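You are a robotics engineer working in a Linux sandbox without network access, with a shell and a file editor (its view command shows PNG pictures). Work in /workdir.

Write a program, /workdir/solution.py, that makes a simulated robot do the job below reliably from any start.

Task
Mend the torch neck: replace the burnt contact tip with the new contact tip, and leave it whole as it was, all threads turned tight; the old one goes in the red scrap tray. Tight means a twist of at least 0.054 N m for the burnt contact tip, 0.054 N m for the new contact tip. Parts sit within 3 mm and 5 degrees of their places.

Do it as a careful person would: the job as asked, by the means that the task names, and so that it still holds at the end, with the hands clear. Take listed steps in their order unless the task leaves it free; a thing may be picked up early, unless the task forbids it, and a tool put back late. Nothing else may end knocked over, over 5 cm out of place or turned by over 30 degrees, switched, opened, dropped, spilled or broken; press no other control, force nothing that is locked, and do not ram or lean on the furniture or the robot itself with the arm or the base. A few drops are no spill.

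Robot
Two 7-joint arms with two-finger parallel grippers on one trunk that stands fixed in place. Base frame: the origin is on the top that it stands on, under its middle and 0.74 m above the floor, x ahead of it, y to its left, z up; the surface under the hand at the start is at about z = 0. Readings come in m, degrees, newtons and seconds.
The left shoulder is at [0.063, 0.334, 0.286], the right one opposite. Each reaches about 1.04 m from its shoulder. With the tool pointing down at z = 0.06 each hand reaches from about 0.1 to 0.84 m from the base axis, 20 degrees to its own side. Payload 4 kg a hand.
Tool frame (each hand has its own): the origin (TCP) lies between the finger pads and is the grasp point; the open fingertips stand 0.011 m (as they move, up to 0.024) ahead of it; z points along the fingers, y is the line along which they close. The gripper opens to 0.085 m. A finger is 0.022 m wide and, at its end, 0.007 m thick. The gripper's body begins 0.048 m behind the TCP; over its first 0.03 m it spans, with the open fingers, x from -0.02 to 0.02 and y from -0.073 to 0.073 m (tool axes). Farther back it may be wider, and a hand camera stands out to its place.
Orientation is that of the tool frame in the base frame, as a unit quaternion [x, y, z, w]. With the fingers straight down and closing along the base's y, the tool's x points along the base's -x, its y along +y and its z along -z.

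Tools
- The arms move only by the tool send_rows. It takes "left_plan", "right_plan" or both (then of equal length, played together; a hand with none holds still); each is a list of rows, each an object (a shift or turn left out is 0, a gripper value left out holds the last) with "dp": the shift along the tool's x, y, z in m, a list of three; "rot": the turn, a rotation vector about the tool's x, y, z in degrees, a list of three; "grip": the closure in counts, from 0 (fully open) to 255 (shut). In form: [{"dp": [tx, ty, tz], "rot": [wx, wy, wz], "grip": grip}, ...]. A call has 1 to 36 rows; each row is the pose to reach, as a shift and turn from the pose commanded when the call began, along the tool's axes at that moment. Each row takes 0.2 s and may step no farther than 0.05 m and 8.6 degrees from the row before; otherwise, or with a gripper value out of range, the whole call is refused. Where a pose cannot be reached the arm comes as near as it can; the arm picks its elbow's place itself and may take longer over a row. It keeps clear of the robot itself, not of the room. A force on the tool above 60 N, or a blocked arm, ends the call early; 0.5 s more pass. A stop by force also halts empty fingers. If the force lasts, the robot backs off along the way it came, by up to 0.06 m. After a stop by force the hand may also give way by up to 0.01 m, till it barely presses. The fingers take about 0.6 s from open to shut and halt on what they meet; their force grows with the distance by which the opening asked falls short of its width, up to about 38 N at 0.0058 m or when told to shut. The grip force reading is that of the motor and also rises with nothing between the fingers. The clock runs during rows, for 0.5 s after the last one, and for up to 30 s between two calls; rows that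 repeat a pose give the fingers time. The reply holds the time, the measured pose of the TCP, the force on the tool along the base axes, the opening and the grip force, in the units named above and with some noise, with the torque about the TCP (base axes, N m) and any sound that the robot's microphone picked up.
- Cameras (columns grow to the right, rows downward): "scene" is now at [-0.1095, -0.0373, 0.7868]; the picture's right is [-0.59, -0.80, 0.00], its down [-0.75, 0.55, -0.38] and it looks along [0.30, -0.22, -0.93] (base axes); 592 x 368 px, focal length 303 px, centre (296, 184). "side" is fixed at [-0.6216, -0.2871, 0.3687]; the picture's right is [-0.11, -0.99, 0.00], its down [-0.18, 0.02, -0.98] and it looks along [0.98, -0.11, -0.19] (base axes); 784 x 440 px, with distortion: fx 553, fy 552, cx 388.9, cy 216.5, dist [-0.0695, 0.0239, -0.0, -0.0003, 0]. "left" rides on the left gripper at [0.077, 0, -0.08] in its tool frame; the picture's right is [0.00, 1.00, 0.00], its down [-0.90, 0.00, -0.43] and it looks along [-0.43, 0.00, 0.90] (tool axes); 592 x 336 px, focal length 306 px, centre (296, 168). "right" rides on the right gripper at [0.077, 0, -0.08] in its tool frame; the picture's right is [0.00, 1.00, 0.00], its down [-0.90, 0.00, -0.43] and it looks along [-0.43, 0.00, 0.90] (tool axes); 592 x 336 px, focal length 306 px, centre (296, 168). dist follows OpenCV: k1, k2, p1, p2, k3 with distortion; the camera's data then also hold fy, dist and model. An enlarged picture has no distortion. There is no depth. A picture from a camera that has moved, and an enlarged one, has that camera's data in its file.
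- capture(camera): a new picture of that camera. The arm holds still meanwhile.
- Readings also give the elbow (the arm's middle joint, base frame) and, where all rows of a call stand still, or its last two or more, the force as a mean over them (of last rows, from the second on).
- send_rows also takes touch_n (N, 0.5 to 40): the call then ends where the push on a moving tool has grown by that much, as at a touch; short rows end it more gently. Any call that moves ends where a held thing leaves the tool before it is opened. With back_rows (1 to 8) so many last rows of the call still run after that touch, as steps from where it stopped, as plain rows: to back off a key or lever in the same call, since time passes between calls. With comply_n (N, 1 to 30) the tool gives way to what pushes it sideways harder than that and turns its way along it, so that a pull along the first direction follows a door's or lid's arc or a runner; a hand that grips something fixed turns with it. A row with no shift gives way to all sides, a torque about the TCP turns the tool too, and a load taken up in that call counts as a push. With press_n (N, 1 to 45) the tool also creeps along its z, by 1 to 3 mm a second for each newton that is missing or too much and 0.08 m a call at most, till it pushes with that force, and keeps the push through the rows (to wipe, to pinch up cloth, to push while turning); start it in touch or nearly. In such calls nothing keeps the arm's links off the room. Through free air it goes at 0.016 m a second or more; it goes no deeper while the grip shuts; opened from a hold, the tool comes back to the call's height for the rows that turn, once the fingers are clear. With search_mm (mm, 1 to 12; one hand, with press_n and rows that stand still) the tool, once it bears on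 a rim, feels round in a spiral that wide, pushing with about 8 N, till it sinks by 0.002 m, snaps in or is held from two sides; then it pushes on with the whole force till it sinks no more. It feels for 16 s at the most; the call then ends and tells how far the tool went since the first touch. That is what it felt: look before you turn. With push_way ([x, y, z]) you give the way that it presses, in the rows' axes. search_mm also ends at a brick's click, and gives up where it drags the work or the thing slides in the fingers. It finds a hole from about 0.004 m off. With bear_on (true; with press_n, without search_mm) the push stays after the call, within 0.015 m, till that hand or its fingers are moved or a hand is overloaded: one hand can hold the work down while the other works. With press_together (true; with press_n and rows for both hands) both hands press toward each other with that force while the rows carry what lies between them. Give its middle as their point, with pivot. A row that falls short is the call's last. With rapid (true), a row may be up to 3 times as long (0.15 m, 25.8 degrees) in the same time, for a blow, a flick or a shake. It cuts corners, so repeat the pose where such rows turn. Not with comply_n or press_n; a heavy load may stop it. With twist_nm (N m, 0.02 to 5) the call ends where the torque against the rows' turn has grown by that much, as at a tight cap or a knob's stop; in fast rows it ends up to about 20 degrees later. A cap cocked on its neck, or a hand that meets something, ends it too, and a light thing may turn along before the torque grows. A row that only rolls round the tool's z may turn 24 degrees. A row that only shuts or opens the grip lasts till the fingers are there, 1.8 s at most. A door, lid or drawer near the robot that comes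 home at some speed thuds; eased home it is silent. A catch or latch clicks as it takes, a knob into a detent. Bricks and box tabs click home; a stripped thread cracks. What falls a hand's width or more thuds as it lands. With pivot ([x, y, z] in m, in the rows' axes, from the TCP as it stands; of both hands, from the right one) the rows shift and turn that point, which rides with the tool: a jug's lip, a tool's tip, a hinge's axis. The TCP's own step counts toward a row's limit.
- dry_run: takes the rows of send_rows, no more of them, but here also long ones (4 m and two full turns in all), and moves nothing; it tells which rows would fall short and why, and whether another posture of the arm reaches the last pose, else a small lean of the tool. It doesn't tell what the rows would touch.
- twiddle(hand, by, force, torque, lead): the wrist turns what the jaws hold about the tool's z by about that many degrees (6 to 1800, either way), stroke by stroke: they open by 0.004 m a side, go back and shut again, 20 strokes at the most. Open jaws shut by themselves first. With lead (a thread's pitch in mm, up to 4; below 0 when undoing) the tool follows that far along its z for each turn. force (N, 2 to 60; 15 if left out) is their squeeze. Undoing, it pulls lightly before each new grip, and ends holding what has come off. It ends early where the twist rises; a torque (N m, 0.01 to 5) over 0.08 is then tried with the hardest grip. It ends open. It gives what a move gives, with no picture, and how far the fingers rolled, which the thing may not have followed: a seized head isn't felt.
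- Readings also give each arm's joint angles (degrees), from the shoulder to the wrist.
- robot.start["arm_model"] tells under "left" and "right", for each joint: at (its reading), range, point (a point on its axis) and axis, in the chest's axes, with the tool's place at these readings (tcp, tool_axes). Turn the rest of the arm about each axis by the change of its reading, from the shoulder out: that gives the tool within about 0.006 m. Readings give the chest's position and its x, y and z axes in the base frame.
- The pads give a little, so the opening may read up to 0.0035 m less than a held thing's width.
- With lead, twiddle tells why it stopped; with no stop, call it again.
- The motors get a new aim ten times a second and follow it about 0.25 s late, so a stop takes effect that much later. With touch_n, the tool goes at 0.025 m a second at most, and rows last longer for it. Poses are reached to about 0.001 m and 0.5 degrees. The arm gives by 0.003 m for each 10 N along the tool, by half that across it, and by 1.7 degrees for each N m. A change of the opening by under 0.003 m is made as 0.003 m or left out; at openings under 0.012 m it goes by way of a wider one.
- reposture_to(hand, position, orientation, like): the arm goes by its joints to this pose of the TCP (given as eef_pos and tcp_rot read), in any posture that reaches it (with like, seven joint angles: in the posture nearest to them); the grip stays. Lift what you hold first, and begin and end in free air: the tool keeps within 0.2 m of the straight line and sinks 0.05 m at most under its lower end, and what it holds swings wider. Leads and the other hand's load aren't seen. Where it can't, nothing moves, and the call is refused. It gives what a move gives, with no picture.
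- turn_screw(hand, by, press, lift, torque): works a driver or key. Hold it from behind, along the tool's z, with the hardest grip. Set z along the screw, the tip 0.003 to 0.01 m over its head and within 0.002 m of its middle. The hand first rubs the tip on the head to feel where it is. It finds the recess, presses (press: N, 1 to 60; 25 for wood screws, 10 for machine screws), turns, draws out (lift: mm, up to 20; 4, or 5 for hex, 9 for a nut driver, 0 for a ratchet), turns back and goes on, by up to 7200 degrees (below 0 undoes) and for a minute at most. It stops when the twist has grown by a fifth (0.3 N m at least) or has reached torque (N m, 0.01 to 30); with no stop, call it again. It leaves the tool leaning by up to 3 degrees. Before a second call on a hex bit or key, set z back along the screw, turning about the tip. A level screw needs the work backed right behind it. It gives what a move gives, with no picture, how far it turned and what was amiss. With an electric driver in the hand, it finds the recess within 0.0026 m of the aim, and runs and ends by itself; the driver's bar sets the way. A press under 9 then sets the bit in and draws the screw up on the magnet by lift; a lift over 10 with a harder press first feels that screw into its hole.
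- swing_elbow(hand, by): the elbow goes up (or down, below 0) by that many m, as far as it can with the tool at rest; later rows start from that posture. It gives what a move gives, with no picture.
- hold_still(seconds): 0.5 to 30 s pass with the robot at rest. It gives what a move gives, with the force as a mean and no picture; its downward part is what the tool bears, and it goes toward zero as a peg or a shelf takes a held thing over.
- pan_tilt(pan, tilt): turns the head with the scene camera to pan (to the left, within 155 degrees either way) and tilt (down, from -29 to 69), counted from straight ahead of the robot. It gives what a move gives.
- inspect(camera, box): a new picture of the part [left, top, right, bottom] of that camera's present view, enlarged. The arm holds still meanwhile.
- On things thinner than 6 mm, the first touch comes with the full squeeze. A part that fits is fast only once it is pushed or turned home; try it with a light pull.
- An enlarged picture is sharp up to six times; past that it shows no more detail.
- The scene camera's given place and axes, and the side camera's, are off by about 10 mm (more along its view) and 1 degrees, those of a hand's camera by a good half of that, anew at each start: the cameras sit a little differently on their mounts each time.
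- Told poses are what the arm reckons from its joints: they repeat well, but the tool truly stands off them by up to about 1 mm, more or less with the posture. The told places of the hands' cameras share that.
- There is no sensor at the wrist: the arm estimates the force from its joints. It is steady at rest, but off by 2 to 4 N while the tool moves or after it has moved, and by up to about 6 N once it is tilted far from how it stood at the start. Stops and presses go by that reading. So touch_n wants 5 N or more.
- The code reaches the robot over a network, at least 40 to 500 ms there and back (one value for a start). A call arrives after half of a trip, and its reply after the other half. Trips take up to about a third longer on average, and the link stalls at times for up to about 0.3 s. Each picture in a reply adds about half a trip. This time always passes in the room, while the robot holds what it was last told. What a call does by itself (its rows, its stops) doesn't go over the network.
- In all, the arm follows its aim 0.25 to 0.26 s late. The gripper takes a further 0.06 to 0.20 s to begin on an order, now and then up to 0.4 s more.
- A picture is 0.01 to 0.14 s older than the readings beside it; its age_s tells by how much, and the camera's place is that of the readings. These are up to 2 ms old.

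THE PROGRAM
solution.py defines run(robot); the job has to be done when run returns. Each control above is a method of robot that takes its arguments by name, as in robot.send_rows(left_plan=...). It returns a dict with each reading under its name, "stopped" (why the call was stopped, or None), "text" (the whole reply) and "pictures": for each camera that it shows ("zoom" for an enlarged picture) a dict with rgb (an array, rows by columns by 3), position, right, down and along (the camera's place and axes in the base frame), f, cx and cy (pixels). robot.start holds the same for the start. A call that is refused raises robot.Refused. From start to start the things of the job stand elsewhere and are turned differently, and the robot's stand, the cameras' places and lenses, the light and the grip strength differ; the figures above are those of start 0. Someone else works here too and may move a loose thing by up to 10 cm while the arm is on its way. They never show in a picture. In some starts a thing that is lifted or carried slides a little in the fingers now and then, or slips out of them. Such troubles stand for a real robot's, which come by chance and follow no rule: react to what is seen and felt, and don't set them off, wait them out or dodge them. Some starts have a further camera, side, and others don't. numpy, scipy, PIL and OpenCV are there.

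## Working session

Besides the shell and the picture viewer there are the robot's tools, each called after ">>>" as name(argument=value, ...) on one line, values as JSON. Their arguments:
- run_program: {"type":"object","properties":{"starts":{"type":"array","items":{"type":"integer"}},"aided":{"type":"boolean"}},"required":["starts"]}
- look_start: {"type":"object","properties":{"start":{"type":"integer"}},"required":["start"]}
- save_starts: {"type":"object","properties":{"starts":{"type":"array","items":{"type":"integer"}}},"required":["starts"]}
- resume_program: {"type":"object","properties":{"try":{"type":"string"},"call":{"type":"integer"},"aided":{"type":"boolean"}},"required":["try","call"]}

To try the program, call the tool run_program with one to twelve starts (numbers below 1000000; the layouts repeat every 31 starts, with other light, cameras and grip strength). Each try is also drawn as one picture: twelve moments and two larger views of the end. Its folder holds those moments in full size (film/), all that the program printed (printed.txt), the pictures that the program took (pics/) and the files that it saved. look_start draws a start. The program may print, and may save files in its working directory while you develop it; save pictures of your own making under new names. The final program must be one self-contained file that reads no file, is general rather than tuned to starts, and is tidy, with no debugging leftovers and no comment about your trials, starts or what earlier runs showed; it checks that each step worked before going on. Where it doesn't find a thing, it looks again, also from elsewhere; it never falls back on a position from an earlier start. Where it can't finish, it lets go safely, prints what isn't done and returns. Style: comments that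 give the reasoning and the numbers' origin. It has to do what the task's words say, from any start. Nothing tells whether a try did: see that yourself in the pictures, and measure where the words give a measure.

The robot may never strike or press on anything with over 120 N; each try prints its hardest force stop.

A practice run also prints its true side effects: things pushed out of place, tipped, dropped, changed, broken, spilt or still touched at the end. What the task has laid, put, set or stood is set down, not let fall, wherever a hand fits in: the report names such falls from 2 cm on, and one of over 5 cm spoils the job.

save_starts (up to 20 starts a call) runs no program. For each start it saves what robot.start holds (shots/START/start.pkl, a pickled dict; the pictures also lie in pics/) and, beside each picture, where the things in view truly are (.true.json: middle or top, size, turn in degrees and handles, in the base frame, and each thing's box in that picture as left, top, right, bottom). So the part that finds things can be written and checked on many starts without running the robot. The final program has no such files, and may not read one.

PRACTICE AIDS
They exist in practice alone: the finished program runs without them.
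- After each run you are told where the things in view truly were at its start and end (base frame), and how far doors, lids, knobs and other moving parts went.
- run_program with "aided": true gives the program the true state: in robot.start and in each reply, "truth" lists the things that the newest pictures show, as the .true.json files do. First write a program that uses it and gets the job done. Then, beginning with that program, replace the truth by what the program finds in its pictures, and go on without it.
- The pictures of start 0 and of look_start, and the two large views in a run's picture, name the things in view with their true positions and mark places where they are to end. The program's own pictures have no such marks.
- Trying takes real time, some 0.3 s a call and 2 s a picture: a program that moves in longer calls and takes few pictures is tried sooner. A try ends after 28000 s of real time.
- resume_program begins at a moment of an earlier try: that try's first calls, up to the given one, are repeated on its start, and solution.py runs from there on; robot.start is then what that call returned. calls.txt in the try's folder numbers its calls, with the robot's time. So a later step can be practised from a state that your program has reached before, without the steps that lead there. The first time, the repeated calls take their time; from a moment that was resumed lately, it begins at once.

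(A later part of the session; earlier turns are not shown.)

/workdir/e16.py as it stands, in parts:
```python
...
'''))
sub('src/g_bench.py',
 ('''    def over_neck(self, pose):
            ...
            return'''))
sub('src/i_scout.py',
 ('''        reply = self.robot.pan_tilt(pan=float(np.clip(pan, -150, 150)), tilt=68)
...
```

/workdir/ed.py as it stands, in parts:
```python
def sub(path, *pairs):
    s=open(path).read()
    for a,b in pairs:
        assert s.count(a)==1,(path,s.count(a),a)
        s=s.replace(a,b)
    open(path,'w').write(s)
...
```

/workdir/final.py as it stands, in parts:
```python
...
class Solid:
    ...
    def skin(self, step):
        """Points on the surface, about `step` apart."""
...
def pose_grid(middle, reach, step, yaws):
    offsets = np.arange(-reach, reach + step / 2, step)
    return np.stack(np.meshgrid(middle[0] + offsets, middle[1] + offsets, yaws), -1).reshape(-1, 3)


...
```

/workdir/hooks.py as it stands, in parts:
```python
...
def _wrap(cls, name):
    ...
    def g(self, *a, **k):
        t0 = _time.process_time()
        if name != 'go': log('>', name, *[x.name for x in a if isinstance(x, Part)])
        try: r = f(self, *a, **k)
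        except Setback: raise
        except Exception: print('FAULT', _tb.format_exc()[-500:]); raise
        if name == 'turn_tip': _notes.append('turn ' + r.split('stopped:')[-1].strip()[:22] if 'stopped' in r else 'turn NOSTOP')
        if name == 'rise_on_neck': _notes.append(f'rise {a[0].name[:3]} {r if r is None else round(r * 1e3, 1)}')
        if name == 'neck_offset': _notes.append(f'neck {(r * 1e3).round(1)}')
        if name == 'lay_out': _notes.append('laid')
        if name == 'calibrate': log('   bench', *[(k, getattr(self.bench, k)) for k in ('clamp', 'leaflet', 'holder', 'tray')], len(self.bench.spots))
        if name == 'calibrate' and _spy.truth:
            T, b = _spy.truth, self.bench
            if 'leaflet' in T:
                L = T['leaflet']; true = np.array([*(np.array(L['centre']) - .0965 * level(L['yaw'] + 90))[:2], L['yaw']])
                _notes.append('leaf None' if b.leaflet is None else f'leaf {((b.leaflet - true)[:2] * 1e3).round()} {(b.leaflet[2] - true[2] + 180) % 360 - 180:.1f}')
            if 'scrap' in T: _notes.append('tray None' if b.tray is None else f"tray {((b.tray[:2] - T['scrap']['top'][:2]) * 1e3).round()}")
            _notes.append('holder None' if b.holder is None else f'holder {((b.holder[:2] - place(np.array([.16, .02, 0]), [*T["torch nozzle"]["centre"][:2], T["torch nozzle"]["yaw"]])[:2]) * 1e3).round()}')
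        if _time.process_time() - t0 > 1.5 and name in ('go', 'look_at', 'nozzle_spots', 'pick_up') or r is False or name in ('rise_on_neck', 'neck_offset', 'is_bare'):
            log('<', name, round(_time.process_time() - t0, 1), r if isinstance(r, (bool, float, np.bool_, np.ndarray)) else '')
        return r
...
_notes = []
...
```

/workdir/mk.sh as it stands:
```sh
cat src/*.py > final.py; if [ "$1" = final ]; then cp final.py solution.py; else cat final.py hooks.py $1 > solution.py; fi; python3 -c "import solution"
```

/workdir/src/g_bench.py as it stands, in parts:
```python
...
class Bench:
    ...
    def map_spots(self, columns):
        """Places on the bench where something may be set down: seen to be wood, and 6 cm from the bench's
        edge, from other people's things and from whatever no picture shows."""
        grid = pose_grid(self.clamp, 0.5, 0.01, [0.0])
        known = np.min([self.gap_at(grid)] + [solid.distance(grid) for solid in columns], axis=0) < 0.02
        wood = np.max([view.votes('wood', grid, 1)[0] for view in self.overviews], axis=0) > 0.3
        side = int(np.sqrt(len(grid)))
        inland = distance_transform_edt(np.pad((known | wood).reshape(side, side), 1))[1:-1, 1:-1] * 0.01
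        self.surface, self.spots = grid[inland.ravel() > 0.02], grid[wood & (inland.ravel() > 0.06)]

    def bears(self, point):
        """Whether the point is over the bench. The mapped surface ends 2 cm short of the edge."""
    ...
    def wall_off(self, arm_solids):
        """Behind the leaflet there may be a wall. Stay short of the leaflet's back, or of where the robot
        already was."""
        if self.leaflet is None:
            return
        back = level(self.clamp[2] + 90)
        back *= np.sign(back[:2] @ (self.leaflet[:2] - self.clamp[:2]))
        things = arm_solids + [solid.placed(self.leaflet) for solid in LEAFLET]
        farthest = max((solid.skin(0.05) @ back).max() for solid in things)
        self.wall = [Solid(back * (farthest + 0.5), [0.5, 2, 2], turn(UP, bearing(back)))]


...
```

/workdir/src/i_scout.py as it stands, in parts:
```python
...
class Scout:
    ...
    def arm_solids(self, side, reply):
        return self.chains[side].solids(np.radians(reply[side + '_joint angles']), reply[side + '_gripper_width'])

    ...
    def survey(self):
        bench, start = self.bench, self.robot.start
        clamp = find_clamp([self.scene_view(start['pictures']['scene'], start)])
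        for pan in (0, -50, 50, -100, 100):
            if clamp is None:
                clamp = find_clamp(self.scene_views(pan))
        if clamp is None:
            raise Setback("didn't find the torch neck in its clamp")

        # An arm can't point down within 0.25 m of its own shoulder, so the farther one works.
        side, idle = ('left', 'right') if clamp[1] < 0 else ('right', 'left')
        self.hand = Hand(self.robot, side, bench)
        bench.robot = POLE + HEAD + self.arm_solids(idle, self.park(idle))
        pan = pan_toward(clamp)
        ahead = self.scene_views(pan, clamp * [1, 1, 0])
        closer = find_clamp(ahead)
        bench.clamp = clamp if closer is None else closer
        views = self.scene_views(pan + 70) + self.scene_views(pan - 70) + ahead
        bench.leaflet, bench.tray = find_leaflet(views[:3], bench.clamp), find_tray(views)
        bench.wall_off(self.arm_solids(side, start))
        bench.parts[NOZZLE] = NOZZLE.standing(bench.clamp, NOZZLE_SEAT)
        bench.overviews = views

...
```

```bash
cd /workdir && export OMP_NUM_THREADS=1 OPENBLAS_NUM_THREADS=1; python3 - <<'E'
from ed import sub
sub('src/g_bench.py',('''        grid = pose_grid(self.clamp, 0.5, 0.01, [0.0])
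''','''        grid, self.wall = pose_grid(self.clamp, 0.5, 0.01, [0.0]), []
'''),
('''grid[wood & (inland.ravel() > 0.06)]
''','''grid[wood & (inland.ravel() > 0.06)]
        self.wall_off(columns)
'''),
('''        """Behind the leaflet there may be a wall. Stay short of the leaflet's back, or of where the robot
        already was."""
''','''        """Behind the leaflet there may be a wall. Stay short of the leaflet's back, of these parts of the robot, or
        3 cm (the head camera's error) short of the bench's edge, whichever is farthest."""
'''),
('''        farthest = max((solid.skin(0.05) @ back).max() for solid in things)
''','''        farthest = max((points @ back).max(initial=-1)
                       for points in [self.spots + 0.03 * back] + [solid.skin(0.05) for solid in things])
'''))
sub('src/i_scout.py',('''        bench.wall_off(self.arm_solids(side, start))
''','''        bench.wall_off(self.arm_solids(side, start))    # for the first move; the bench's edge is mapped after that
'''))
sub('hooks.py',('''        if name == 'calibrate' and _spy.truth:''','''        if name == 'calibrate' and self.bench.wall: _w = self.bench.wall[0]; _notes.append(f'wall {_w.centre @ _w.axes[:, 0] - .5:.3f} spots {len(self.bench.spots)}')
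        if name == 'calibrate' and _spy.truth:'''))
E
sh mk.sh; head -5 dev.py; python3 t55.py | awk '{printf "%s:%s/%s ", $1,$(NF>12?8:2),$(NF>12?9:3)}'; echo; (python3 fake.py even > f0.txt &  python3 fake.py odd > f1.txt; wait); cat f0.txt f1.txt | sort -n | cut -c1-190
```

```text
import glob,sys,pickle,time
for _f in sorted(glob.glob('/workdir/src/*.py')): exec(compile(open(_f).read(),_f,'exec'))
from ds import *
from mont import mont
np.set_printoptions(precision=3,suppress=True,linewidth=200)
0:45/wall 1:180/wall 2:45/wall 3:45/wall 4:180/wall 5:45/wall 6:no/wall 7:45/wall 8:45/wall 9:45/wall 10:180/wall 11:180/wall 12:180/wall 13:45/wall 14:45/wall 15:45/wall 16:45/wall 17:45/wall 18:180/wall 19:45/wall 20:45/wall 21:45/wall 22:180/wall 23:45/wall 24:180/wall 25:180/wall 27:180/wall 28:180/wall 29:45/wall 30:180/wall [[:0.06/0.33 [:0.063/0.335 [:0.236/0.244 [:0.402/0.144 [:0.484/-0.021 [:0.528/-0.102 [:0.386/0.328 226:|/226 
0 OK  15s gofail 0 legs 42 75s [-120, 120] 130 noz0 @0.23,-0.28 bur0 new90 @0.22,-0.20,h120,t-0 new54 noz0 
1 OK  9s gofail 0 legs 40 71s [-150, 150] 130 noz0 @0.14,-0.04 bur0 new98 @0.19,-0.14,h0,t10 new50 noz0 
2 OK  13s gofail 0 legs 47 112s [-120, 120] 130 noz0 @0.08,-0.08 bur0 new119 @0.14,-0.19,h30,t10 new54 noz0 
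3 OK  14s gofail 0 legs 47 110s [-120, 120] 130 noz0 @0.12,-0.07 bur0 new90 @0.13,-0.18,h-45,t-0 new58 noz0 
4 OK  9s gofail 0 legs 41 64s [-150, 150] 130 noz0 @0.19,-0.23 bur0 new74 @0.19,-0.12,h15,t-0 new50 noz0 
5 OK  12s gofail 0 legs 43 65s [-120, 120] 130 noz0 @0.15,-0.07 bur0 new102 @0.14,-0.18,h-15,t10 new50 noz0 
6 OK  9s gofail 0 legs 38 73s [-150, 150] 130 noz0 @0.19,-0.23 bur0 new74 @0.18,-0.05,h0,t-0 new50 noz0 
7 OK  15s gofail 0 legs 43 69s [-120, 120] 130 noz0 @0.14,-0.18 bur0 new109 @0.24,-0.32,h105,t10 new50 noz0 
8 OK  15s gofail 0 legs 44 87s [-120, 120] 130 noz0 @0.08,-0.08 bur0 new105 @0.16,-0.20,h75,t-0 new50 noz0 
9 OK  13s gofail 0 legs 42 83s [-120, 120] 130 noz0 @0.08,-0.08 bur0 new98 @0.14,-0.18,h0,t10 new50 noz0 
10 OK  13s gofail 0 legs 37 73s [-150, 150] 130 noz0 @0.05,-0.10 bur0 new93 @0.21,0.02,h-15,t-0 new50 noz0 
11 OK  5s gofail 0 legs 32 33s [-150, 150] 130 noz0 @0.19,-0.23 bur0 new62 noz0 
12 OK  12s gofail 0 legs 51 62s [-150, 150] 130 noz0 @0.19,-0.23 bur0 new111 @0.17,-0.05,h30,t-0 new50 noz0 
13 OK  11s gofail 0 legs 42 58s [-120, 120] 130 noz0 @0.21,-0.21 bur0 new99 @0.09,-0.07,h-30,t20 new50 noz0 
14 OK  45s gofail 5 legs 53 111s [-120, 120] 130 noz0 @0.23,-0.31 bur0 new90 @0.28,0.09,h-165,t-0 new90 @-0.15,-0.13,h0,t30 new50 noz0 
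15 OK  18s gofail 0 legs 46 76s [-120, 120] 130 noz0 @0.29,0.09 bur0 new90 @0.11,0.16,h-15,t-0 new50 noz0 
16 OK  19s gofail 2 legs 42 91s [-120, 120] 130 noz0 @0.12,-0.02 bur0 new98 @0.11,-0.13,h-15,t-0 new54 noz0 
17 OK  15s gofail 0 legs 43 60s [-120, 120] 130 noz0 @0.21,-0.32 bur0 new73 @0.13,-0.19,h-15,t-0 new54 noz0 
18 OK  11s gofail 0 legs 39 70s [-150, 150] 130 noz0 @0.19,-0.23 bur0 new91 @0.16,-0.03,h-15,t-0 new50 noz0 
19 OK  14s gofail 1 legs 44 78s [-120, 120] 130 noz0 @0.08,-0.08 bur0 new104 @0.18,-0.20,h90,t-0 new54 noz0 
20 OK  13s gofail 0 legs 42 59s [-120, 120] 130 noz0 @0.09,-0.08 bur0 new100 @0.14,-0.15,h-30,t-0 new50 noz0 
21 OK  14s gofail 0 legs 47 93s [-120, 120] 130 noz0 @0.08,-0.08 bur0 new113 @0.14,-0.19,h30,t-0 new54 noz0 
22 OK  14s gofail 0 legs 45 76s [-120, 120] 130 noz0 @0.20,-0.25 bur0 new90 @0.16,-0.08,h-15,t-0 new50 noz0 
23 OK  12s gofail 0 legs 40 62s [-120, 120] 130 noz0 @0.22,-0.22 bur0 new90 @0.10,-0.11,h-15,t-0 new54 noz0 
24 OK  11s gofail 0 legs 45 72s [-150, 150] 130 noz0 @0.17,-0.18 bur0 new93 @0.19,-0.07,h-0,t-0 new50 noz0 
25 OK  12s gofail 0 legs 49 67s [-150, 150] 130 noz0 @0.19,-0.25 bur0 new90 @0.19,-0.13,h-0,t-0 new50 noz0 
27 OK  10s gofail 0 legs 43 56s [-150, 150] 130 noz0 @0.01,-0.15 bur0 new85 @0.17,-0.00,h30,t-0 new50 noz0 
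28 OK  7s gofail 0 legs 39 53s [-120, 120] 130 noz0 @0.01,-0.15 bur0 new50 noz0 
29 OK  14s gofail 0 legs 51 78s [-120, 120] 130 noz0 @0.14,-0.17 bur0 new90 @0.23,-0.31,h120,t10 new58 noz0 
30 OK  8s gofail 0 legs 44 77s [-150, 150] 130 noz0 @0.16,-0.05 bur0 new98 @0.19,-0.16,h0,t10 new50 noz0 
```

```bash
cd /workdir && export OMP_NUM_THREADS=1 OPENBLAS_NUM_THREADS=1; python3 t55.py | head -30 | sed -E 's/^([0-9]+) .*back ([0-9]+) wall ([0-9.]+).*/\1:\2:\3/' | tr '\n' ' '
```

```text
0:45:0.408 1:180:0.36 2:45:0.379 3:45:0.408 4:180:0.36 5:45:0.408 6 no wall [ 0.11 -0.16 90.  ] 7:45:0.408 8:45:0.408 9:45:0.401 10:180:0.31 11:180:0.36 12:180:0.36 13:45:0.43 14:45:0.401 15:45:0.422 16:45:0.43 17:45:0.394 18:180:0.36 19:45:0.408 20:45:0.43 21:45:0.401 22:180:0.371 23:45:0.359 24:180:0.36 25:180:0.36 27:180:0.36 28:180:0.36 29:45:0.408 30:180:0.36 
```

>>> run_program(starts=[232,231,233,234,235,236,237,238,239,240,241,242], aided=true)

```text
start 232: the program ran to its end; ended at 584 s after 221 calls; force stops 0; side effects: none; picture: runs/070_start232/film.png
truly, at the start (base frame, m): new contact tip middle [0.063, -0.107, 0.008], turned -127.0 degrees; torch nozzle middle [0.025, -0.18, 0.103], turned -45.0 degrees; scrap top [0.241, -0.402, 0.004], turned -67.0 degrees; red scrap tray middle [0.241, -0.402, 0.013], turned -67.0 degrees; leaflet middle [0.287, -0.179, 0.133], turned -46.0 degrees
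truly, at the end (base frame, m): new contact tip middle [0.025, -0.18, 0.119], turned -8.0 degrees; torch nozzle middle [0.025, -0.18, 0.103], turned -45.0 degrees; leaflet middle [0.287, -0.179, 0.133], turned -46.0 degrees; red scrap tray middle [0.241, -0.402, 0.013], turned -67.0 degrees
The torch neck is mended.
END 584.2 s 221 calls 0 refused; cpu 29 | wall 0.408 spots 2037 leaf [-16.  11.] -2.2 tray [ 5. -9.] holder [0. 0.] turn it has come off its th laid neck [-0.   0.4 -0. ] rise new 5.3 turn the twist at the wrist rise new 0.9 rise noz 0.1

start 231: the program ran to its end; ended at 650 s after 250 calls; force stops 0; side effects: none; picture: runs/070_start231/film.png
truly, at the start (base frame, m): new contact tip middle [0.052, -0.108, 0.008], turned -165.0 degrees; torch nozzle middle [0.025, -0.18, 0.103], turned -45.0 degrees; scrap top [0.181, -0.388, 0.004], turned -53.0 degrees; leaflet middle [0.278, -0.175, 0.133], turned -43.0 degrees; red scrap tray middle [0.181, -0.388, 0.013], turned -53.0 degrees
truly, at the end (base frame, m): new contact tip middle [0.025, -0.18, 0.119], turned 116.0 degrees; torch nozzle middle [0.025, -0.18, 0.103], turned -46.0 degrees; leaflet middle [0.278, -0.175, 0.133], turned -43.0 degrees; red scrap tray middle [0.182, -0.387, 0.013], turned -54.0 degrees
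The torch neck is mended.
END 649.9 s 250 calls 0 refused; cpu 42 | wall 0.400 spots 2209 leaf [-6. -0.] -0.8 tray None holder [-0.  1.] turn it has come off its th laid neck [-0. -0.  0.] rise new 4.3 turn the twist at the wrist rise new 0.5 rise noz -0.2

start 233: the program ran to its end; ended at 551 s after 227 calls; force stops 0; side effects: none; picture: runs/070_start233/film.png
truly, at the start (base frame, m): new contact tip middle [0.064, -0.204, 0.018], turned 17.0 degrees; torch nozzle middle [0.025, -0.18, 0.103], turned -45.0 degrees; scrap top [0.172, -0.429, 0.004], turned -54.0 degrees; leaflet middle [0.35, -0.121, 0.133], turned -59.0 degrees; red scrap tray middle [0.172, -0.429, 0.013], turned -54.0 degrees
truly, at the end (base frame, m): gas diffuser middle [0.025, -0.18, 0.091], turned -45.0 degrees; new contact tip middle [0.025, -0.18, 0.119], turned -10.0 degrees; torch nozzle middle [0.025, -0.18, 0.103], turned -45.0 degrees; scrap top [0.172, -0.429, 0.004], turned -54.0 degrees; leaflet middle [0.35, -0.121, 0.133], turned -59.0 degrees; red scrap tray middle [0.172, -0.429, 0.013], turned -54.0 degrees
The torch neck is mended.
END 551.0 s 227 calls 0 refused; cpu 28 | wall 0.393 spots 2255 leaf [-7.  2.] -1.1 tray None holder [-0. -1.] turn it has come off its th laid neck [ 0.   0.2 -0. ] rise new 4.5 turn the twist at the wrist rise new 0.7 rise noz 0.5

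start 234: the program ran to its end; ended at 611 s after 234 calls; force stops 0; side effects: none; picture: runs/070_start234/film.png
truly, at the start (base frame, m): new contact tip middle [0.022, -0.088, 0.008], turned -34.0 degrees; torch nozzle middle [0.025, -0.18, 0.103], turned -45.0 degrees; scrap top [0.267, -0.413, 0.004], turned -35.0 degrees; red scrap tray middle [0.267, -0.413, 0.013], turned -35.0 degrees; leaflet middle [0.298, -0.111, 0.133], turned -42.0 degrees
truly, at the end (base frame, m): gas diffuser middle [0.025, -0.18, 0.091], turned -45.0 degrees; new contact tip middle [0.025, -0.18, 0.119], turned -11.0 degrees; torch nozzle middle [0.025, -0.18, 0.103], turned -45.0 degrees; scrap top [0.267, -0.414, 0.004], turned -35.0 degrees; leaflet middle [0.298, -0.111, 0.133], turned -42.0 degrees; red scrap tray middle [0.267, -0.414, 0.013], turned -35.0 degrees
The torch neck is mended.
END 610.8 s 234 calls 0 refused; cpu 28 | wall 0.415 spots 1931 leaf [-2.  1.] -1.0 tray [ 6. -4.] holder [-1. -1.] turn it has come off its th laid neck [-0.  -0.1  0. ] rise new 4.5 turn the twist at the wrist rise new 0.5 rise noz 0.1

start 235: the program ran to its end; ended at 550 s after 211 calls; force stops 0; side effects: none; picture: runs/070_start235/film.png
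truly, at the start (base frame, m): new contact tip middle [0.084, 0.073, 0.008], turned -78.0 degrees; torch nozzle middle [0.11, -0.155, 0.103], turned 90.0 degrees; scrap top [0.014, 0.203, 0.004], turned 80.0 degrees
truly, at the end (base frame, m): new contact tip middle [0.11, -0.155, 0.119], turned 35.0 degrees; torch nozzle middle [0.11, -0.155, 0.103], turned 85.0 degrees; scrap top [0.014, 0.203, 0.004], turned 80.0 degrees; clamp bar middle [0.04, -0.61, 0.007], turned 88.0 degrees; star knob middle [0.04, -0.535, 0.016], turned 90.0 degrees; leaflet middle [-0.218, 0.001, 0.133], turned 78.0 degrees
![154] the left tool went since the first touch: [0.0002, 0.0021, -0.0011]
The torch neck is mended.
END 550.0 s 211 calls 0 refused; cpu 19 | wall 0.358 spots 2270 leaf [ 6. -3.] 1.6 tray [-7.  1.] holder [ 2. -1.] turn it has come off its th laid neck [ 0.1 -0.2  0. ] rise new 4.6 turn the twist at the wrist rise new 0.9 rise noz 0.3

start 236: the program ran to its end; ended at 607 s after 220 calls; force stops 0; side effects: none; picture: runs/070_start236/film.png
truly, at the start (base frame, m): new contact tip middle [0.179, -0.357, 0.008], turned -125.0 degrees; torch nozzle middle [0.025, -0.18, 0.103], turned -45.0 degrees; scrap top [0.291, -0.457, 0.004], turned -19.0 degrees; leaflet middle [0.361, -0.147, 0.133], turned -61.0 degrees; red scrap tray middle [0.291, -0.457, 0.013], turned -19.0 degrees
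truly, at the end (base frame, m): gas diffuser middle [0.025, -0.18, 0.091], turned -45.0 degrees; new contact tip middle [0.025, -0.18, 0.119], turned 31.0 degrees; torch nozzle middle [0.025, -0.18, 0.103], turned -45.0 degrees; burnt contact tip middle [0.293, -0.44, 0.012], turned 175.0 degrees; scrap top [0.292, -0.458, 0.004], turned -19.0 degrees; leaflet middle [0.361, -0.147, 0.133], turned -61.0 degrees; red scrap tray middle [0.292, -0.458, 0.013], turned -19.0 degrees
The torch neck is mended.
END 606.4 s 220 calls 0 refused; cpu 30 | wall 0.410 spots 2169 leaf [-1. -1.] -0.9 tray [-0. -8.] holder [-2. -1.] turn it has come off its th laid neck [ 0.4 -0.5  0. ] rise new 4.7 turn the twist at the wrist rise new 1.2 rise noz 0.4

start 237: the program ran to its end; ended at 567 s after 227 calls; force stops 0; side effects: none; picture: runs/070_start237/film.png
truly, at the start (base frame, m): new contact tip middle [0.059, -0.223, 0.017], turned -58.0 degrees; torch nozzle middle [0.025, -0.18, 0.103], turned -45.0 degrees; scrap top [0.227, -0.389, 0.004], turned -64.0 degrees; leaflet middle [0.386, -0.068, 0.133], turned -24.0 degrees; red scrap tray middle [0.227, -0.389, 0.013], turned -64.0 degrees
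truly, at the end (base frame, m): gas diffuser middle [0.025, -0.18, 0.091], turned -45.0 degrees; new contact tip middle [0.025, -0.18, 0.119], turned -9.0 degrees; torch nozzle middle [0.025, -0.18, 0.103], turned -45.0 degrees; scrap top [0.227, -0.39, 0.004], turned -64.0 degrees; red scrap tray middle [0.227, -0.39, 0.013], turned -64.0 degrees; leaflet middle [0.386, -0.068, 0.133], turned -24.0 degrees
The torch neck is mended.
END 566.9 s 227 calls 0 refused; cpu 23 | wall 0.394 spots 2646 leaf [-24. -11.] 1.4 tray [ 5. -5.] holder [1. 1.] turn it has come off its th laid neck [ 0. -0.  0.] rise new 5.0 turn the twist at the wrist rise new 0.5 rise noz -0.0

start 238: the program ran to its end; ended at 585 s after 237 calls; force stops 0; side effects: none; picture: runs/070_start238/film.png
truly, at the start (base frame, m): new contact tip middle [0.099, -0.264, 0.008], turned -120.0 degrees; torch nozzle middle [0.025, -0.18, 0.103], turned -45.0 degrees; scrap top [0.256, -0.426, 0.004], turned -35.0 degrees; leaflet middle [0.419, -0.147, 0.133], turned -64.0 degrees; red scrap tray middle [0.256, -0.426, 0.013], turned -35.0 degrees
truly, at the end (base frame, m): gas diffuser middle [0.025, -0.18, 0.091], turned -45.0 degrees; new contact tip middle [0.025, -0.18, 0.119], turned 12.0 degrees; torch nozzle middle [0.025, -0.18, 0.103], turned -46.0 degrees; red scrap tray middle [0.256, -0.427, 0.013], turned -35.0 degrees; leaflet middle [0.419, -0.147, 0.133], turned -64.0 degrees
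The torch neck is mended.
END 584.5 s 237 calls 0 refused; cpu 24 | wall 0.402 spots 2532 leaf [-3.  3.] 0.9 tray [ 5. -3.] holder [-2. -2.] turn it has come off its th laid neck [ 0.2 -0.6  0. ] rise new 4.2 turn the twist at the wrist rise new 0.8 rise noz 0.0

start 239: the program ran to its end; ended at 599 s after 230 calls; force stops 0; side effects: none; picture: runs/070_start239/film.png
truly, at the start (base frame, m): new contact tip middle [0.087, -0.097, 0.008], turned -11.0 degrees; torch nozzle middle [0.11, -0.205, 0.103], turned 90.0 degrees; scrap top [0.089, 0.133, 0.004], turned 56.0 degrees
truly, at the end (base frame, m): new contact tip middle [0.11, -0.205, 0.119], turned 1.0 degrees; torch nozzle middle [0.11, -0.205, 0.103], turned 90.0 degrees; burnt contact tip middle [0.106, 0.114, 0.012], turned 28.0 degrees; scrap top [0.089, 0.133, 0.004], turned 56.0 degrees; clamp bar middle [0.04, -0.66, 0.007], turned 88.0 degrees; star knob middle [0.04, -0.585, 0.016], turned 90.0 degrees; red scrap tray middle [0.089, 0.133, 0.013], turned 56.0 degrees; leaflet middle [-0.225, 0.027, 0.133], turned 76.0 degrees
The torch neck is mended.
END 599.1 s 230 calls 0 refused; cpu 19 | wall 0.372 spots 2464 leaf [ 2. -7.] -0.9 tray [-2. -5.] holder [ 1. -0.] turn it has come off its th laid neck [ 0.  -0.1  0. ] rise new 5.0 turn the twist at the wrist rise new 0.7 rise noz 0.2

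start 240: the program ran to its end; ended at 566 s after 231 calls; force stops 0; side effects: none; picture: runs/070_start240/film.png
truly, at the start (base frame, m): new contact tip middle [0.031, -0.105, 0.011], turned 3.0 degrees; torch nozzle middle [0.025, -0.18, 0.103], turned -45.0 degrees; scrap top [0.28, -0.445, 0.004], turned -24.0 degrees; leaflet middle [0.275, -0.028, 0.133], turned -48.0 degrees; red scrap tray middle [0.28, -0.445, 0.013], turned -24.0 degrees
truly, at the end (base frame, m): gas diffuser middle [0.025, -0.18, 0.091], turned -45.0 degrees; new contact tip middle [0.025, -0.18, 0.119], turned -8.0 degrees; torch nozzle middle [0.025, -0.18, 0.103], turned -45.0 degrees; burnt contact tip middle [0.28, -0.427, 0.012], turned -3.0 degrees; scrap top [0.28, -0.446, 0.004], turned -24.0 degrees; leaflet middle [0.275, -0.028, 0.133], turned -48.0 degrees; red scrap tray middle [0.28, -0.446, 0.013], turned -24.0 degrees
The torch neck is mended.
END 566.0 s 231 calls 0 refused; cpu 21 | wall 0.387 spots 1784 leaf [-4. -6.] 1.9 tray None holder [-0.  2.] turn it has come off its th laid neck [ 0.  -0.4  0. ] rise new 4.2 turn the twist at the wrist rise new -0.1 rise noz -0.4

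start 241: the program ran to its end; ended at 555 s after 213 calls; force stops 0; side effects: none; picture: runs/070_start241/film.png
truly, at the start (base frame, m): new contact tip middle [0.097, -0.1, 0.018], turned -157.0 degrees; torch nozzle middle [0.11, -0.055, 0.103], turned 90.0 degrees; scrap top [0.194, 0.092, 0.004], turned 85.0 degrees; red scrap tray middle [0.194, 0.092, 0.013], turned 85.0 degrees
truly, at the end (base frame, m): new contact tip middle [0.11, -0.055, 0.119], turned 69.0 degrees; torch nozzle middle [0.11, -0.055, 0.103], turned 86.0 degrees; burnt contact tip middle [0.178, 0.074, 0.012], turned 135.0 degrees; scrap top [0.194, 0.092, 0.004], turned 85.0 degrees; red scrap tray middle [0.194, 0.092, 0.013], turned 85.0 degrees; clamp bar middle [0.04, -0.51, 0.007], turned 88.0 degrees; leaflet middle [-0.218, 0.035, 0.133], turned 84.0 degrees; star knob middle [0.04, -0.435, 0.016], turned 90.0 degrees; leaflet middle [-0.289, -0.805, 0.133], turned 90.0 degrees; long square tube middle [0.05, -1.01, 0.015], turned 178.0 degrees
The torch neck is mended.
END 555.0 s 213 calls 0 refused; cpu 19 | wall 0.360 spots 2343 leaf [ 76. 830.] -7.1 tray [-1.  1.] holder [ 0. -1.] turn it has come off its th laid neck [ 0.  0. -0.] rise new 5.0 turn the twist at the wrist rise new 0.6 rise noz 0.0

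start 242: the program ran to its end; ended at 573 s after 220 calls; force stops 0; side effects: none; picture: runs/070_start242/film.png
truly, at the start (base frame, m): new contact tip middle [0.139, -0.137, 0.018], turned -101.0 degrees; torch nozzle middle [0.11, -0.155, 0.103], turned 90.0 degrees; scrap top [0.123, 0.146, 0.004], turned 103.0 degrees
truly, at the end (base frame, m): gas diffuser middle [0.11, -0.155, 0.091], turned 90.0 degrees; new contact tip middle [0.11, -0.155, 0.119], turned 2.0 degrees; torch nozzle middle [0.11, -0.155, 0.103], turned 93.0 degrees; burnt contact tip middle [0.135, 0.131, 0.012], turned -166.0 degrees; scrap top [0.123, 0.146, 0.004], turned 103.0 degrees; clamp bar middle [0.04, -0.61, 0.007], turned 88.0 degrees; star knob middle [0.04, -0.535, 0.016], turned 90.0 degrees; red scrap tray middle [0.123, 0.146, 0.013], turned 103.0 degrees; leaflet middle [-0.213, 0.051, 0.133], turned 80.0 degrees
The torch neck is mended.
END 572.6 s 220 calls 0 refused; cpu 20 | wall 0.370 spots 2594 leaf [ 3. -5.] -1.0 tray [-5.  2.] holder [-1. -1.] turn it has come off its th laid neck [ 0.1  0.4 -0. ] rise new 5.3 turn the twist at the wrist rise new 0.9 rise noz -0.0
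```

>>> run_program(starts=[243,244,245,246,247,248,249,250,251,252,253,254], aided=true)

```text
start 243: the program ran to its end; ended at 568 s after 209 calls; force stops 0; side effects: none; picture: runs/071_start243/film.png
truly, at the start (base frame, m): new contact tip middle [0.188, -0.029, 0.008], turned 64.0 degrees; torch nozzle middle [0.11, -0.155, 0.103], turned 90.0 degrees; scrap top [0.043, 0.156, 0.004], turned 72.0 degrees
truly, at the end (base frame, m): new contact tip middle [0.11, -0.155, 0.119], turned 14.0 degrees; torch nozzle middle [0.11, -0.155, 0.103], turned 88.0 degrees; scrap top [0.043, 0.156, 0.004], turned 72.0 degrees; clamp bar middle [0.04, -0.61, 0.007], turned 88.0 degrees; star knob middle [0.04, -0.535, 0.016], turned 90.0 degrees; red scrap tray middle [0.043, 0.156, 0.013], turned 72.0 degrees; leaflet middle [-0.22, 0.093, 0.133], turned 73.0 degrees
The torch neck is mended.
END 567.3 s 209 calls 0 refused; cpu 18 | wall 0.370 spots 2494 leaf [5. 1.] 0.4 tray [ 1. -1.] holder None turn it has come off its th laid neck [ 0.   0.3 -0. ] rise new 5.6 turn the twist at the wrist rise new 1.2 rise noz 0.4

start 244: the program ran to its end; ended at 562 s after 237 calls; force stops 0; side effects: none; picture: runs/071_start244/film.png
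truly, at the start (base frame, m): new contact tip middle [0.099, 0.011, 0.008], turned -18.0 degrees; torch nozzle middle [0.11, -0.105, 0.103], turned 90.0 degrees; scrap top [0.007, 0.174, 0.004], turned 90.0 degrees
truly, at the end (base frame, m): gas diffuser middle [0.11, -0.105, 0.091], turned 90.0 degrees; new contact tip middle [0.11, -0.105, 0.119], turned -12.0 degrees; torch nozzle middle [0.11, -0.105, 0.103], turned 95.0 degrees; burnt contact tip middle [0.024, 0.167, 0.012], turned 40.0 degrees; scrap top [0.007, 0.174, 0.004], turned 90.0 degrees; clamp bar middle [0.04, -0.56, 0.007], turned 88.0 degrees; star knob middle [0.04, -0.485, 0.016], turned 90.0 degrees; leaflet middle [-0.179, 0.016, 0.133], turned 84.0 degrees; red scrap tray middle [0.007, 0.174, 0.013], turned 90.0 degrees; leaflet middle [-0.289, -0.855, 0.133], turned 90.0 degrees
![112] stopped in row 2 (left hand): the held thing left the tool; the commanded pose is now the measured one
Setback: the new contact tip slipped out of the fingers
The torch neck is mended.
END 561.7 s 237 calls 0 refused; cpu 22 | wall 0.364 spots 2151 leaf [119. 861.] -5.6 tray [-2.  4.] holder [-0. -2.] turn it has come off its th laid neck [-0.4  0.5 -0. ] rise new 5.9 turn the twist at the wrist rise new 1.2 rise noz 0.5

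start 245: the program ran to its end; ended at 620 s after 198 calls; force stops 0; side effects: none; picture: runs/071_start245/film.png
truly, at the start (base frame, m): new contact tip middle [0.135, -0.036, 0.011], turned 17.0 degrees; torch nozzle middle [0.11, -0.205, 0.103], turned 90.0 degrees; scrap top [0.129, 0.169, 0.004], turned 95.0 degrees
truly, at the end (base frame, m): new contact tip middle [0.11, -0.205, 0.119], turned 50.0 degrees; torch nozzle middle [0.11, -0.205, 0.103], turned 90.0 degrees; scrap top [0.129, 0.169, 0.004], turned 95.0 degrees; clamp bar middle [0.04, -0.66, 0.007], turned 88.0 degrees; star knob middle [0.04, -0.585, 0.016], turned 90.0 degrees; leaflet middle [-0.185, -0.111, 0.133], turned 87.0 degrees
The torch neck is mended.
END 619.4 s 198 calls 0 refused; cpu 13 | wall 0.362 spots 2450 leaf [ 7. -1.] -1.6 tray [-1. 10.] holder [0. 0.] turn it has come off its th neck [ 0.6 -0.7  0. ] rise new 4.6 turn the twist at the wrist rise new 0.8 rise noz -0.3

start 246: the program ran to its end; ended at 576 s after 233 calls; force stops 0; side effects: none; picture: runs/071_start246/film.png
truly, at the start (base frame, m): new contact tip middle [0.176, -0.364, 0.008], turned 50.0 degrees; torch nozzle middle [0.025, -0.18, 0.103], turned -45.0 degrees; scrap top [0.277, -0.398, 0.004], turned -58.0 degrees; leaflet middle [0.307, -0.148, 0.133], turned -47.0 degrees; red scrap tray middle [0.277, -0.398, 0.013], turned -58.0 degrees
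truly, at the end (base frame, m): gas diffuser middle [0.025, -0.18, 0.091], turned -45.0 degrees; new contact tip middle [0.025, -0.18, 0.119], turned -18.0 degrees; torch nozzle middle [0.025, -0.18, 0.103], turned -45.0 degrees; leaflet middle [0.307, -0.148, 0.133], turned -47.0 degrees; red scrap tray middle [0.277, -0.398, 0.013], turned -58.0 degrees
![168] the left tool went since the first touch: [-0.0018, -0.0004, -0.0035] stopped in row 2 (left hand): it sank and bears again, or is held from two sides; the commanded pose is now the measured one
The torch neck is mended.
END 576.2 s 233 calls 0 refused; cpu 22 | wall 0.415 spots 2097 leaf [-7.  1.] -2.4 tray [ 7. -3.] holder [0. 1.] turn it has come off its th laid neck [-0.  -0.3  0. ] rise new 4.6 turn the twist at the wrist rise new 0.1 rise noz -0.3

start 247: the program ran to its end; ended at 600 s after 214 calls; force stops 0; side effects: none; picture: runs/071_start247/film.png
truly, at the start (base frame, m): new contact tip middle [0.019, -0.177, 0.008], turned -55.0 degrees; torch nozzle middle [0.11, -0.155, 0.103], turned 90.0 degrees; scrap top [0.135, 0.168, 0.004], turned 68.0 degrees
truly, at the end (base frame, m): new contact tip middle [0.11, -0.155, 0.119], turned 26.0 degrees; torch nozzle middle [0.11, -0.155, 0.104], turned 86.0 degrees; scrap top [0.135, 0.167, 0.004], turned 68.0 degrees; clamp bar middle [0.04, -0.61, 0.007], turned 88.0 degrees; star knob middle [0.04, -0.535, 0.016], turned 90.0 degrees; leaflet middle [-0.178, 0.003, 0.133], turned 86.0 degrees; red scrap tray middle [0.135, 0.167, 0.013], turned 68.0 degrees
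The torch neck is mended.
END 599.7 s 214 calls 0 refused; cpu 17 | wall 0.364 spots 2397 leaf [12. -4.] -0.1 tray [-0. -8.] holder [-0. -1.] turn it has come off its th laid neck [ 0.   0.3 -0. ] rise new 5.8 turn the twist at the wrist rise new 2.0 rise noz 1.0

start 248: the program ran to its end; ended at 624 s after 229 calls; force stops 0; side effects: none; picture: runs/071_start248/film.png
truly, at the start (base frame, m): new contact tip middle [0.113, -0.144, 0.008], turned -159.0 degrees; torch nozzle middle [0.025, -0.18, 0.103], turned -45.0 degrees; scrap top [0.205, -0.433, 0.004], turned -39.0 degrees; leaflet middle [0.355, -0.051, 0.133], turned -28.0 degrees; red scrap tray middle [0.205, -0.433, 0.013], turned -39.0 degrees
truly, at the end (base frame, m): new contact tip middle [0.025, -0.18, 0.119], turned 16.0 degrees; torch nozzle middle [0.025, -0.18, 0.103], turned -45.0 degrees; scrap top [0.205, -0.433, 0.004], turned -39.0 degrees; leaflet middle [0.355, -0.051, 0.133], turned -28.0 degrees; red scrap tray middle [0.205, -0.433, 0.013], turned -39.0 degrees
The torch neck is mended.
END 624.2 s 229 calls 0 refused; cpu 21 | wall 0.407 spots 2271 leaf [-10.   2.] -1.4 tray None holder [1. 2.] turn it has come off its th laid neck [-0.   0.6 -0. ] rise new 5.3 turn the twist at the wrist rise new -0.1 rise noz -0.4

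start 249: the program ran to its end; ended at 577 s after 216 calls; force stops 0; side effects: none; picture: runs/071_start249/film.png
truly, at the start (base frame, m): new contact tip middle [0.017, -0.12, 0.008], turned -90.0 degrees; torch nozzle middle [0.11, -0.155, 0.103], turned 90.0 degrees; scrap top [0.018, 0.151, 0.004], turned 108.0 degrees
truly, at the end (base frame, m): new contact tip middle [0.11, -0.155, 0.119], turned -19.0 degrees; torch nozzle middle [0.11, -0.155, 0.103], turned 85.0 degrees; clamp bar middle [0.04, -0.61, 0.007], turned 88.0 degrees; star knob middle [0.04, -0.535, 0.016], turned 90.0 degrees; leaflet middle [-0.194, -0.117, 0.133], turned 100.0 degrees; red scrap tray middle [0.018, 0.151, 0.013], turned 108.0 degrees
The torch neck is mended.
END 577.2 s 216 calls 0 refused; cpu 17 | wall 0.361 spots 2171 leaf [ 4. -2.] 0.0 tray [-0. -3.] holder [ 1. -0.] turn it has come off its th laid neck [ 0.   0.1 -0. ] rise new 5.5 turn the twist at the wrist rise new 1.1 rise noz 0.6

start 250: the program ran to its end; ended at 587 s after 228 calls; force stops 0; side effects: none; picture: runs/071_start250/film.png
truly, at the start (base frame, m): new contact tip middle [0.075, -0.241, 0.008], turned -145.0 degrees; torch nozzle middle [0.025, -0.18, 0.103], turned -45.0 degrees; scrap top [0.311, -0.32, 0.004], turned -45.0 degrees; leaflet middle [0.32, 0.0, 0.133], turned -29.0 degrees; red scrap tray middle [0.311, -0.32, 0.013], turned -45.0 degrees
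truly, at the end (base frame, m): new contact tip middle [0.025, -0.18, 0.119], turned 14.0 degrees; torch nozzle middle [0.025, -0.18, 0.103], turned -45.0 degrees; leaflet middle [0.32, 0.0, 0.133], turned -29.0 degrees; red scrap tray middle [0.311, -0.32, 0.013], turned -45.0 degrees
The torch neck is mended.
END 586.6 s 228 calls 0 refused; cpu 23 | wall 0.394 spots 2407 leaf [-11.  -2.] -3.1 tray [ 5. -2.] holder [0. 1.] turn it has come off its th laid neck [-0.  0. -0.] rise new 5.7 turn the twist at the wrist rise new 0.3 rise noz -0.2

start 251: the program ran to its end; ended at 558 s after 232 calls; force stops 0; side effects: none; picture: runs/071_start251/film.png
truly, at the start (base frame, m): new contact tip middle [0.049, -0.158, 0.018], turned 143.0 degrees; torch nozzle middle [0.025, -0.18, 0.103], turned -45.0 degrees; scrap top [0.264, -0.339, 0.004], turned -43.0 degrees; leaflet middle [0.351, -0.175, 0.133], turned -42.0 degrees; red scrap tray middle [0.264, -0.339, 0.013], turned -43.0 degrees
truly, at the end (base frame, m): new contact tip middle [0.025, -0.18, 0.119], turned -34.0 degrees; torch nozzle middle [0.025, -0.18, 0.103], turned -45.0 degrees; burnt contact tip middle [0.283, -0.318, 0.012], turned -143.0 degrees; scrap top [0.264, -0.339, 0.004], turned -43.0 degrees; leaflet middle [0.351, -0.175, 0.133], turned -42.0 degrees; red scrap tray middle [0.264, -0.339, 0.013], turned -43.0 degrees
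The torch neck is mended.
END 558.2 s 232 calls 0 refused; cpu 23 | wall 0.410 spots 2299 leaf [-3. -2.] -1.6 tray [ 0. -1.] holder [-0.  0.] turn it has come off its th laid neck [ 0.1  0.4 -0. ] rise new 6.0 turn the twist at the wrist rise new 0.1 rise noz -0.2

start 252: the program ran to its end; ended at 512 s after 212 calls; force stops 0; side effects: none; picture: runs/071_start252/film.png
truly, at the start (base frame, m): new contact tip middle [0.189, -0.073, 0.008], turned -179.0 degrees; torch nozzle middle [0.11, -0.155, 0.103], turned 90.0 degrees; scrap top [0.047, 0.183, 0.004], turned 89.0 degrees
truly, at the end (base frame, m): new contact tip middle [0.11, -0.155, 0.119], turned 45.0 degrees; torch nozzle middle [0.11, -0.155, 0.103], turned 85.0 degrees; scrap top [0.047, 0.183, 0.004], turned 89.0 degrees; clamp bar middle [0.04, -0.61, 0.007], turned 88.0 degrees; star knob middle [0.04, -0.535, 0.016], turned 90.0 degrees; leaflet middle [-0.176, -0.068, 0.133], turned 90.0 degrees; red scrap tray middle [0.047, 0.183, 0.013], turned 89.0 degrees
The torch neck is mended.
END 511.8 s 212 calls 0 refused; cpu 17 | wall 0.365 spots 2132 leaf [ 7. -0.] -1.0 tray [ 1. -3.] holder None turn it has come off its th laid neck [ 0.1 -0.4  0. ] rise new 4.8 turn the twist at the wrist rise new 0.5 rise noz 0.6

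start 253: the program ran to its end; ended at 1818 s after 1038 calls; force stops 0; side effects: none; picture: runs/071_start253/film.png
truly, at the start (base frame, m): new contact tip middle [0.037, -0.08, 0.008], turned 124.0 degrees; torch nozzle middle [0.025, -0.18, 0.103], turned -45.0 degrees; scrap top [0.255, -0.395, 0.004], turned -31.0 degrees; leaflet middle [0.419, -0.125, 0.133], turned -27.0 degrees; red scrap tray middle [0.255, -0.395, 0.013], turned -31.0 degrees
truly, at the end (base frame, m): gas diffuser middle [0.025, -0.18, 0.091], turned -45.0 degrees; new contact tip middle [0.025, -0.18, 0.119], turned -9.0 degrees; torch nozzle middle [0.363, 0.237, 0.015], turned 41.0 degrees; burnt contact tip middle [0.219, -0.406, 0.012], turned 30.0 degrees; scrap top [0.255, -0.396, 0.004], turned -31.0 degrees; star knob middle [-0.194, 0.138, 0.016], turned -45.0 degrees; clamp bar middle [-0.248, 0.191, 0.007], turned -47.0 degrees
![205] stopped (left hand): the held thing left the tool; the commanded pose is now the measured one
Setback: the nozzle slipped out of the fingers
Setback: didn't find the nozzle
Setback: didn't find the nozzle
Setback: didn't find the nozzle
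Setback: didn't find the nozzle
Setback: didn't find the nozzle
Not done: put the nozzle back on
END 1817.3 s 1038 calls 0 refused; cpu 166 | wall 0.409 spots 2519 leaf [-3.  3.] -0.1 tray [6. 0.] holder [-1.  0.] turn it has come off its th laid neck [ 0.  -0.4  0. ] rise new 5.3 turn the twist at the wrist rise new 0.9

start 254: the program ran to its end; ended at 565 s after 211 calls; force stops 0; side effects: none; picture: runs/071_start254/film.png
truly, at the start (base frame, m): new contact tip middle [0.204, -0.048, 0.008], turned -88.0 degrees; torch nozzle middle [0.11, -0.155, 0.103], turned 90.0 degrees; scrap top [0.062, 0.141, 0.004], turned 96.0 degrees
truly, at the end (base frame, m): new contact tip middle [0.11, -0.155, 0.119], turned -111.0 degrees; torch nozzle middle [0.11, -0.155, 0.103], turned 86.0 degrees; clamp bar middle [0.04, -0.61, 0.007], turned 88.0 degrees; star knob middle [0.04, -0.535, 0.016], turned 90.0 degrees; red scrap tray middle [0.062, 0.141, 0.013], turned 96.0 degrees
The torch neck is mended.
END 565.1 s 211 calls 0 refused; cpu 19 | wall 0.396 spots 2847 leaf [ 2. -1.] 2.8 tray [-9.  1.] holder [2. 1.] turn it has come off its th laid neck [ 0.  0. -0.] rise new 4.9 turn the twist at the wrist rise new 1.1 rise noz 0.4
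```

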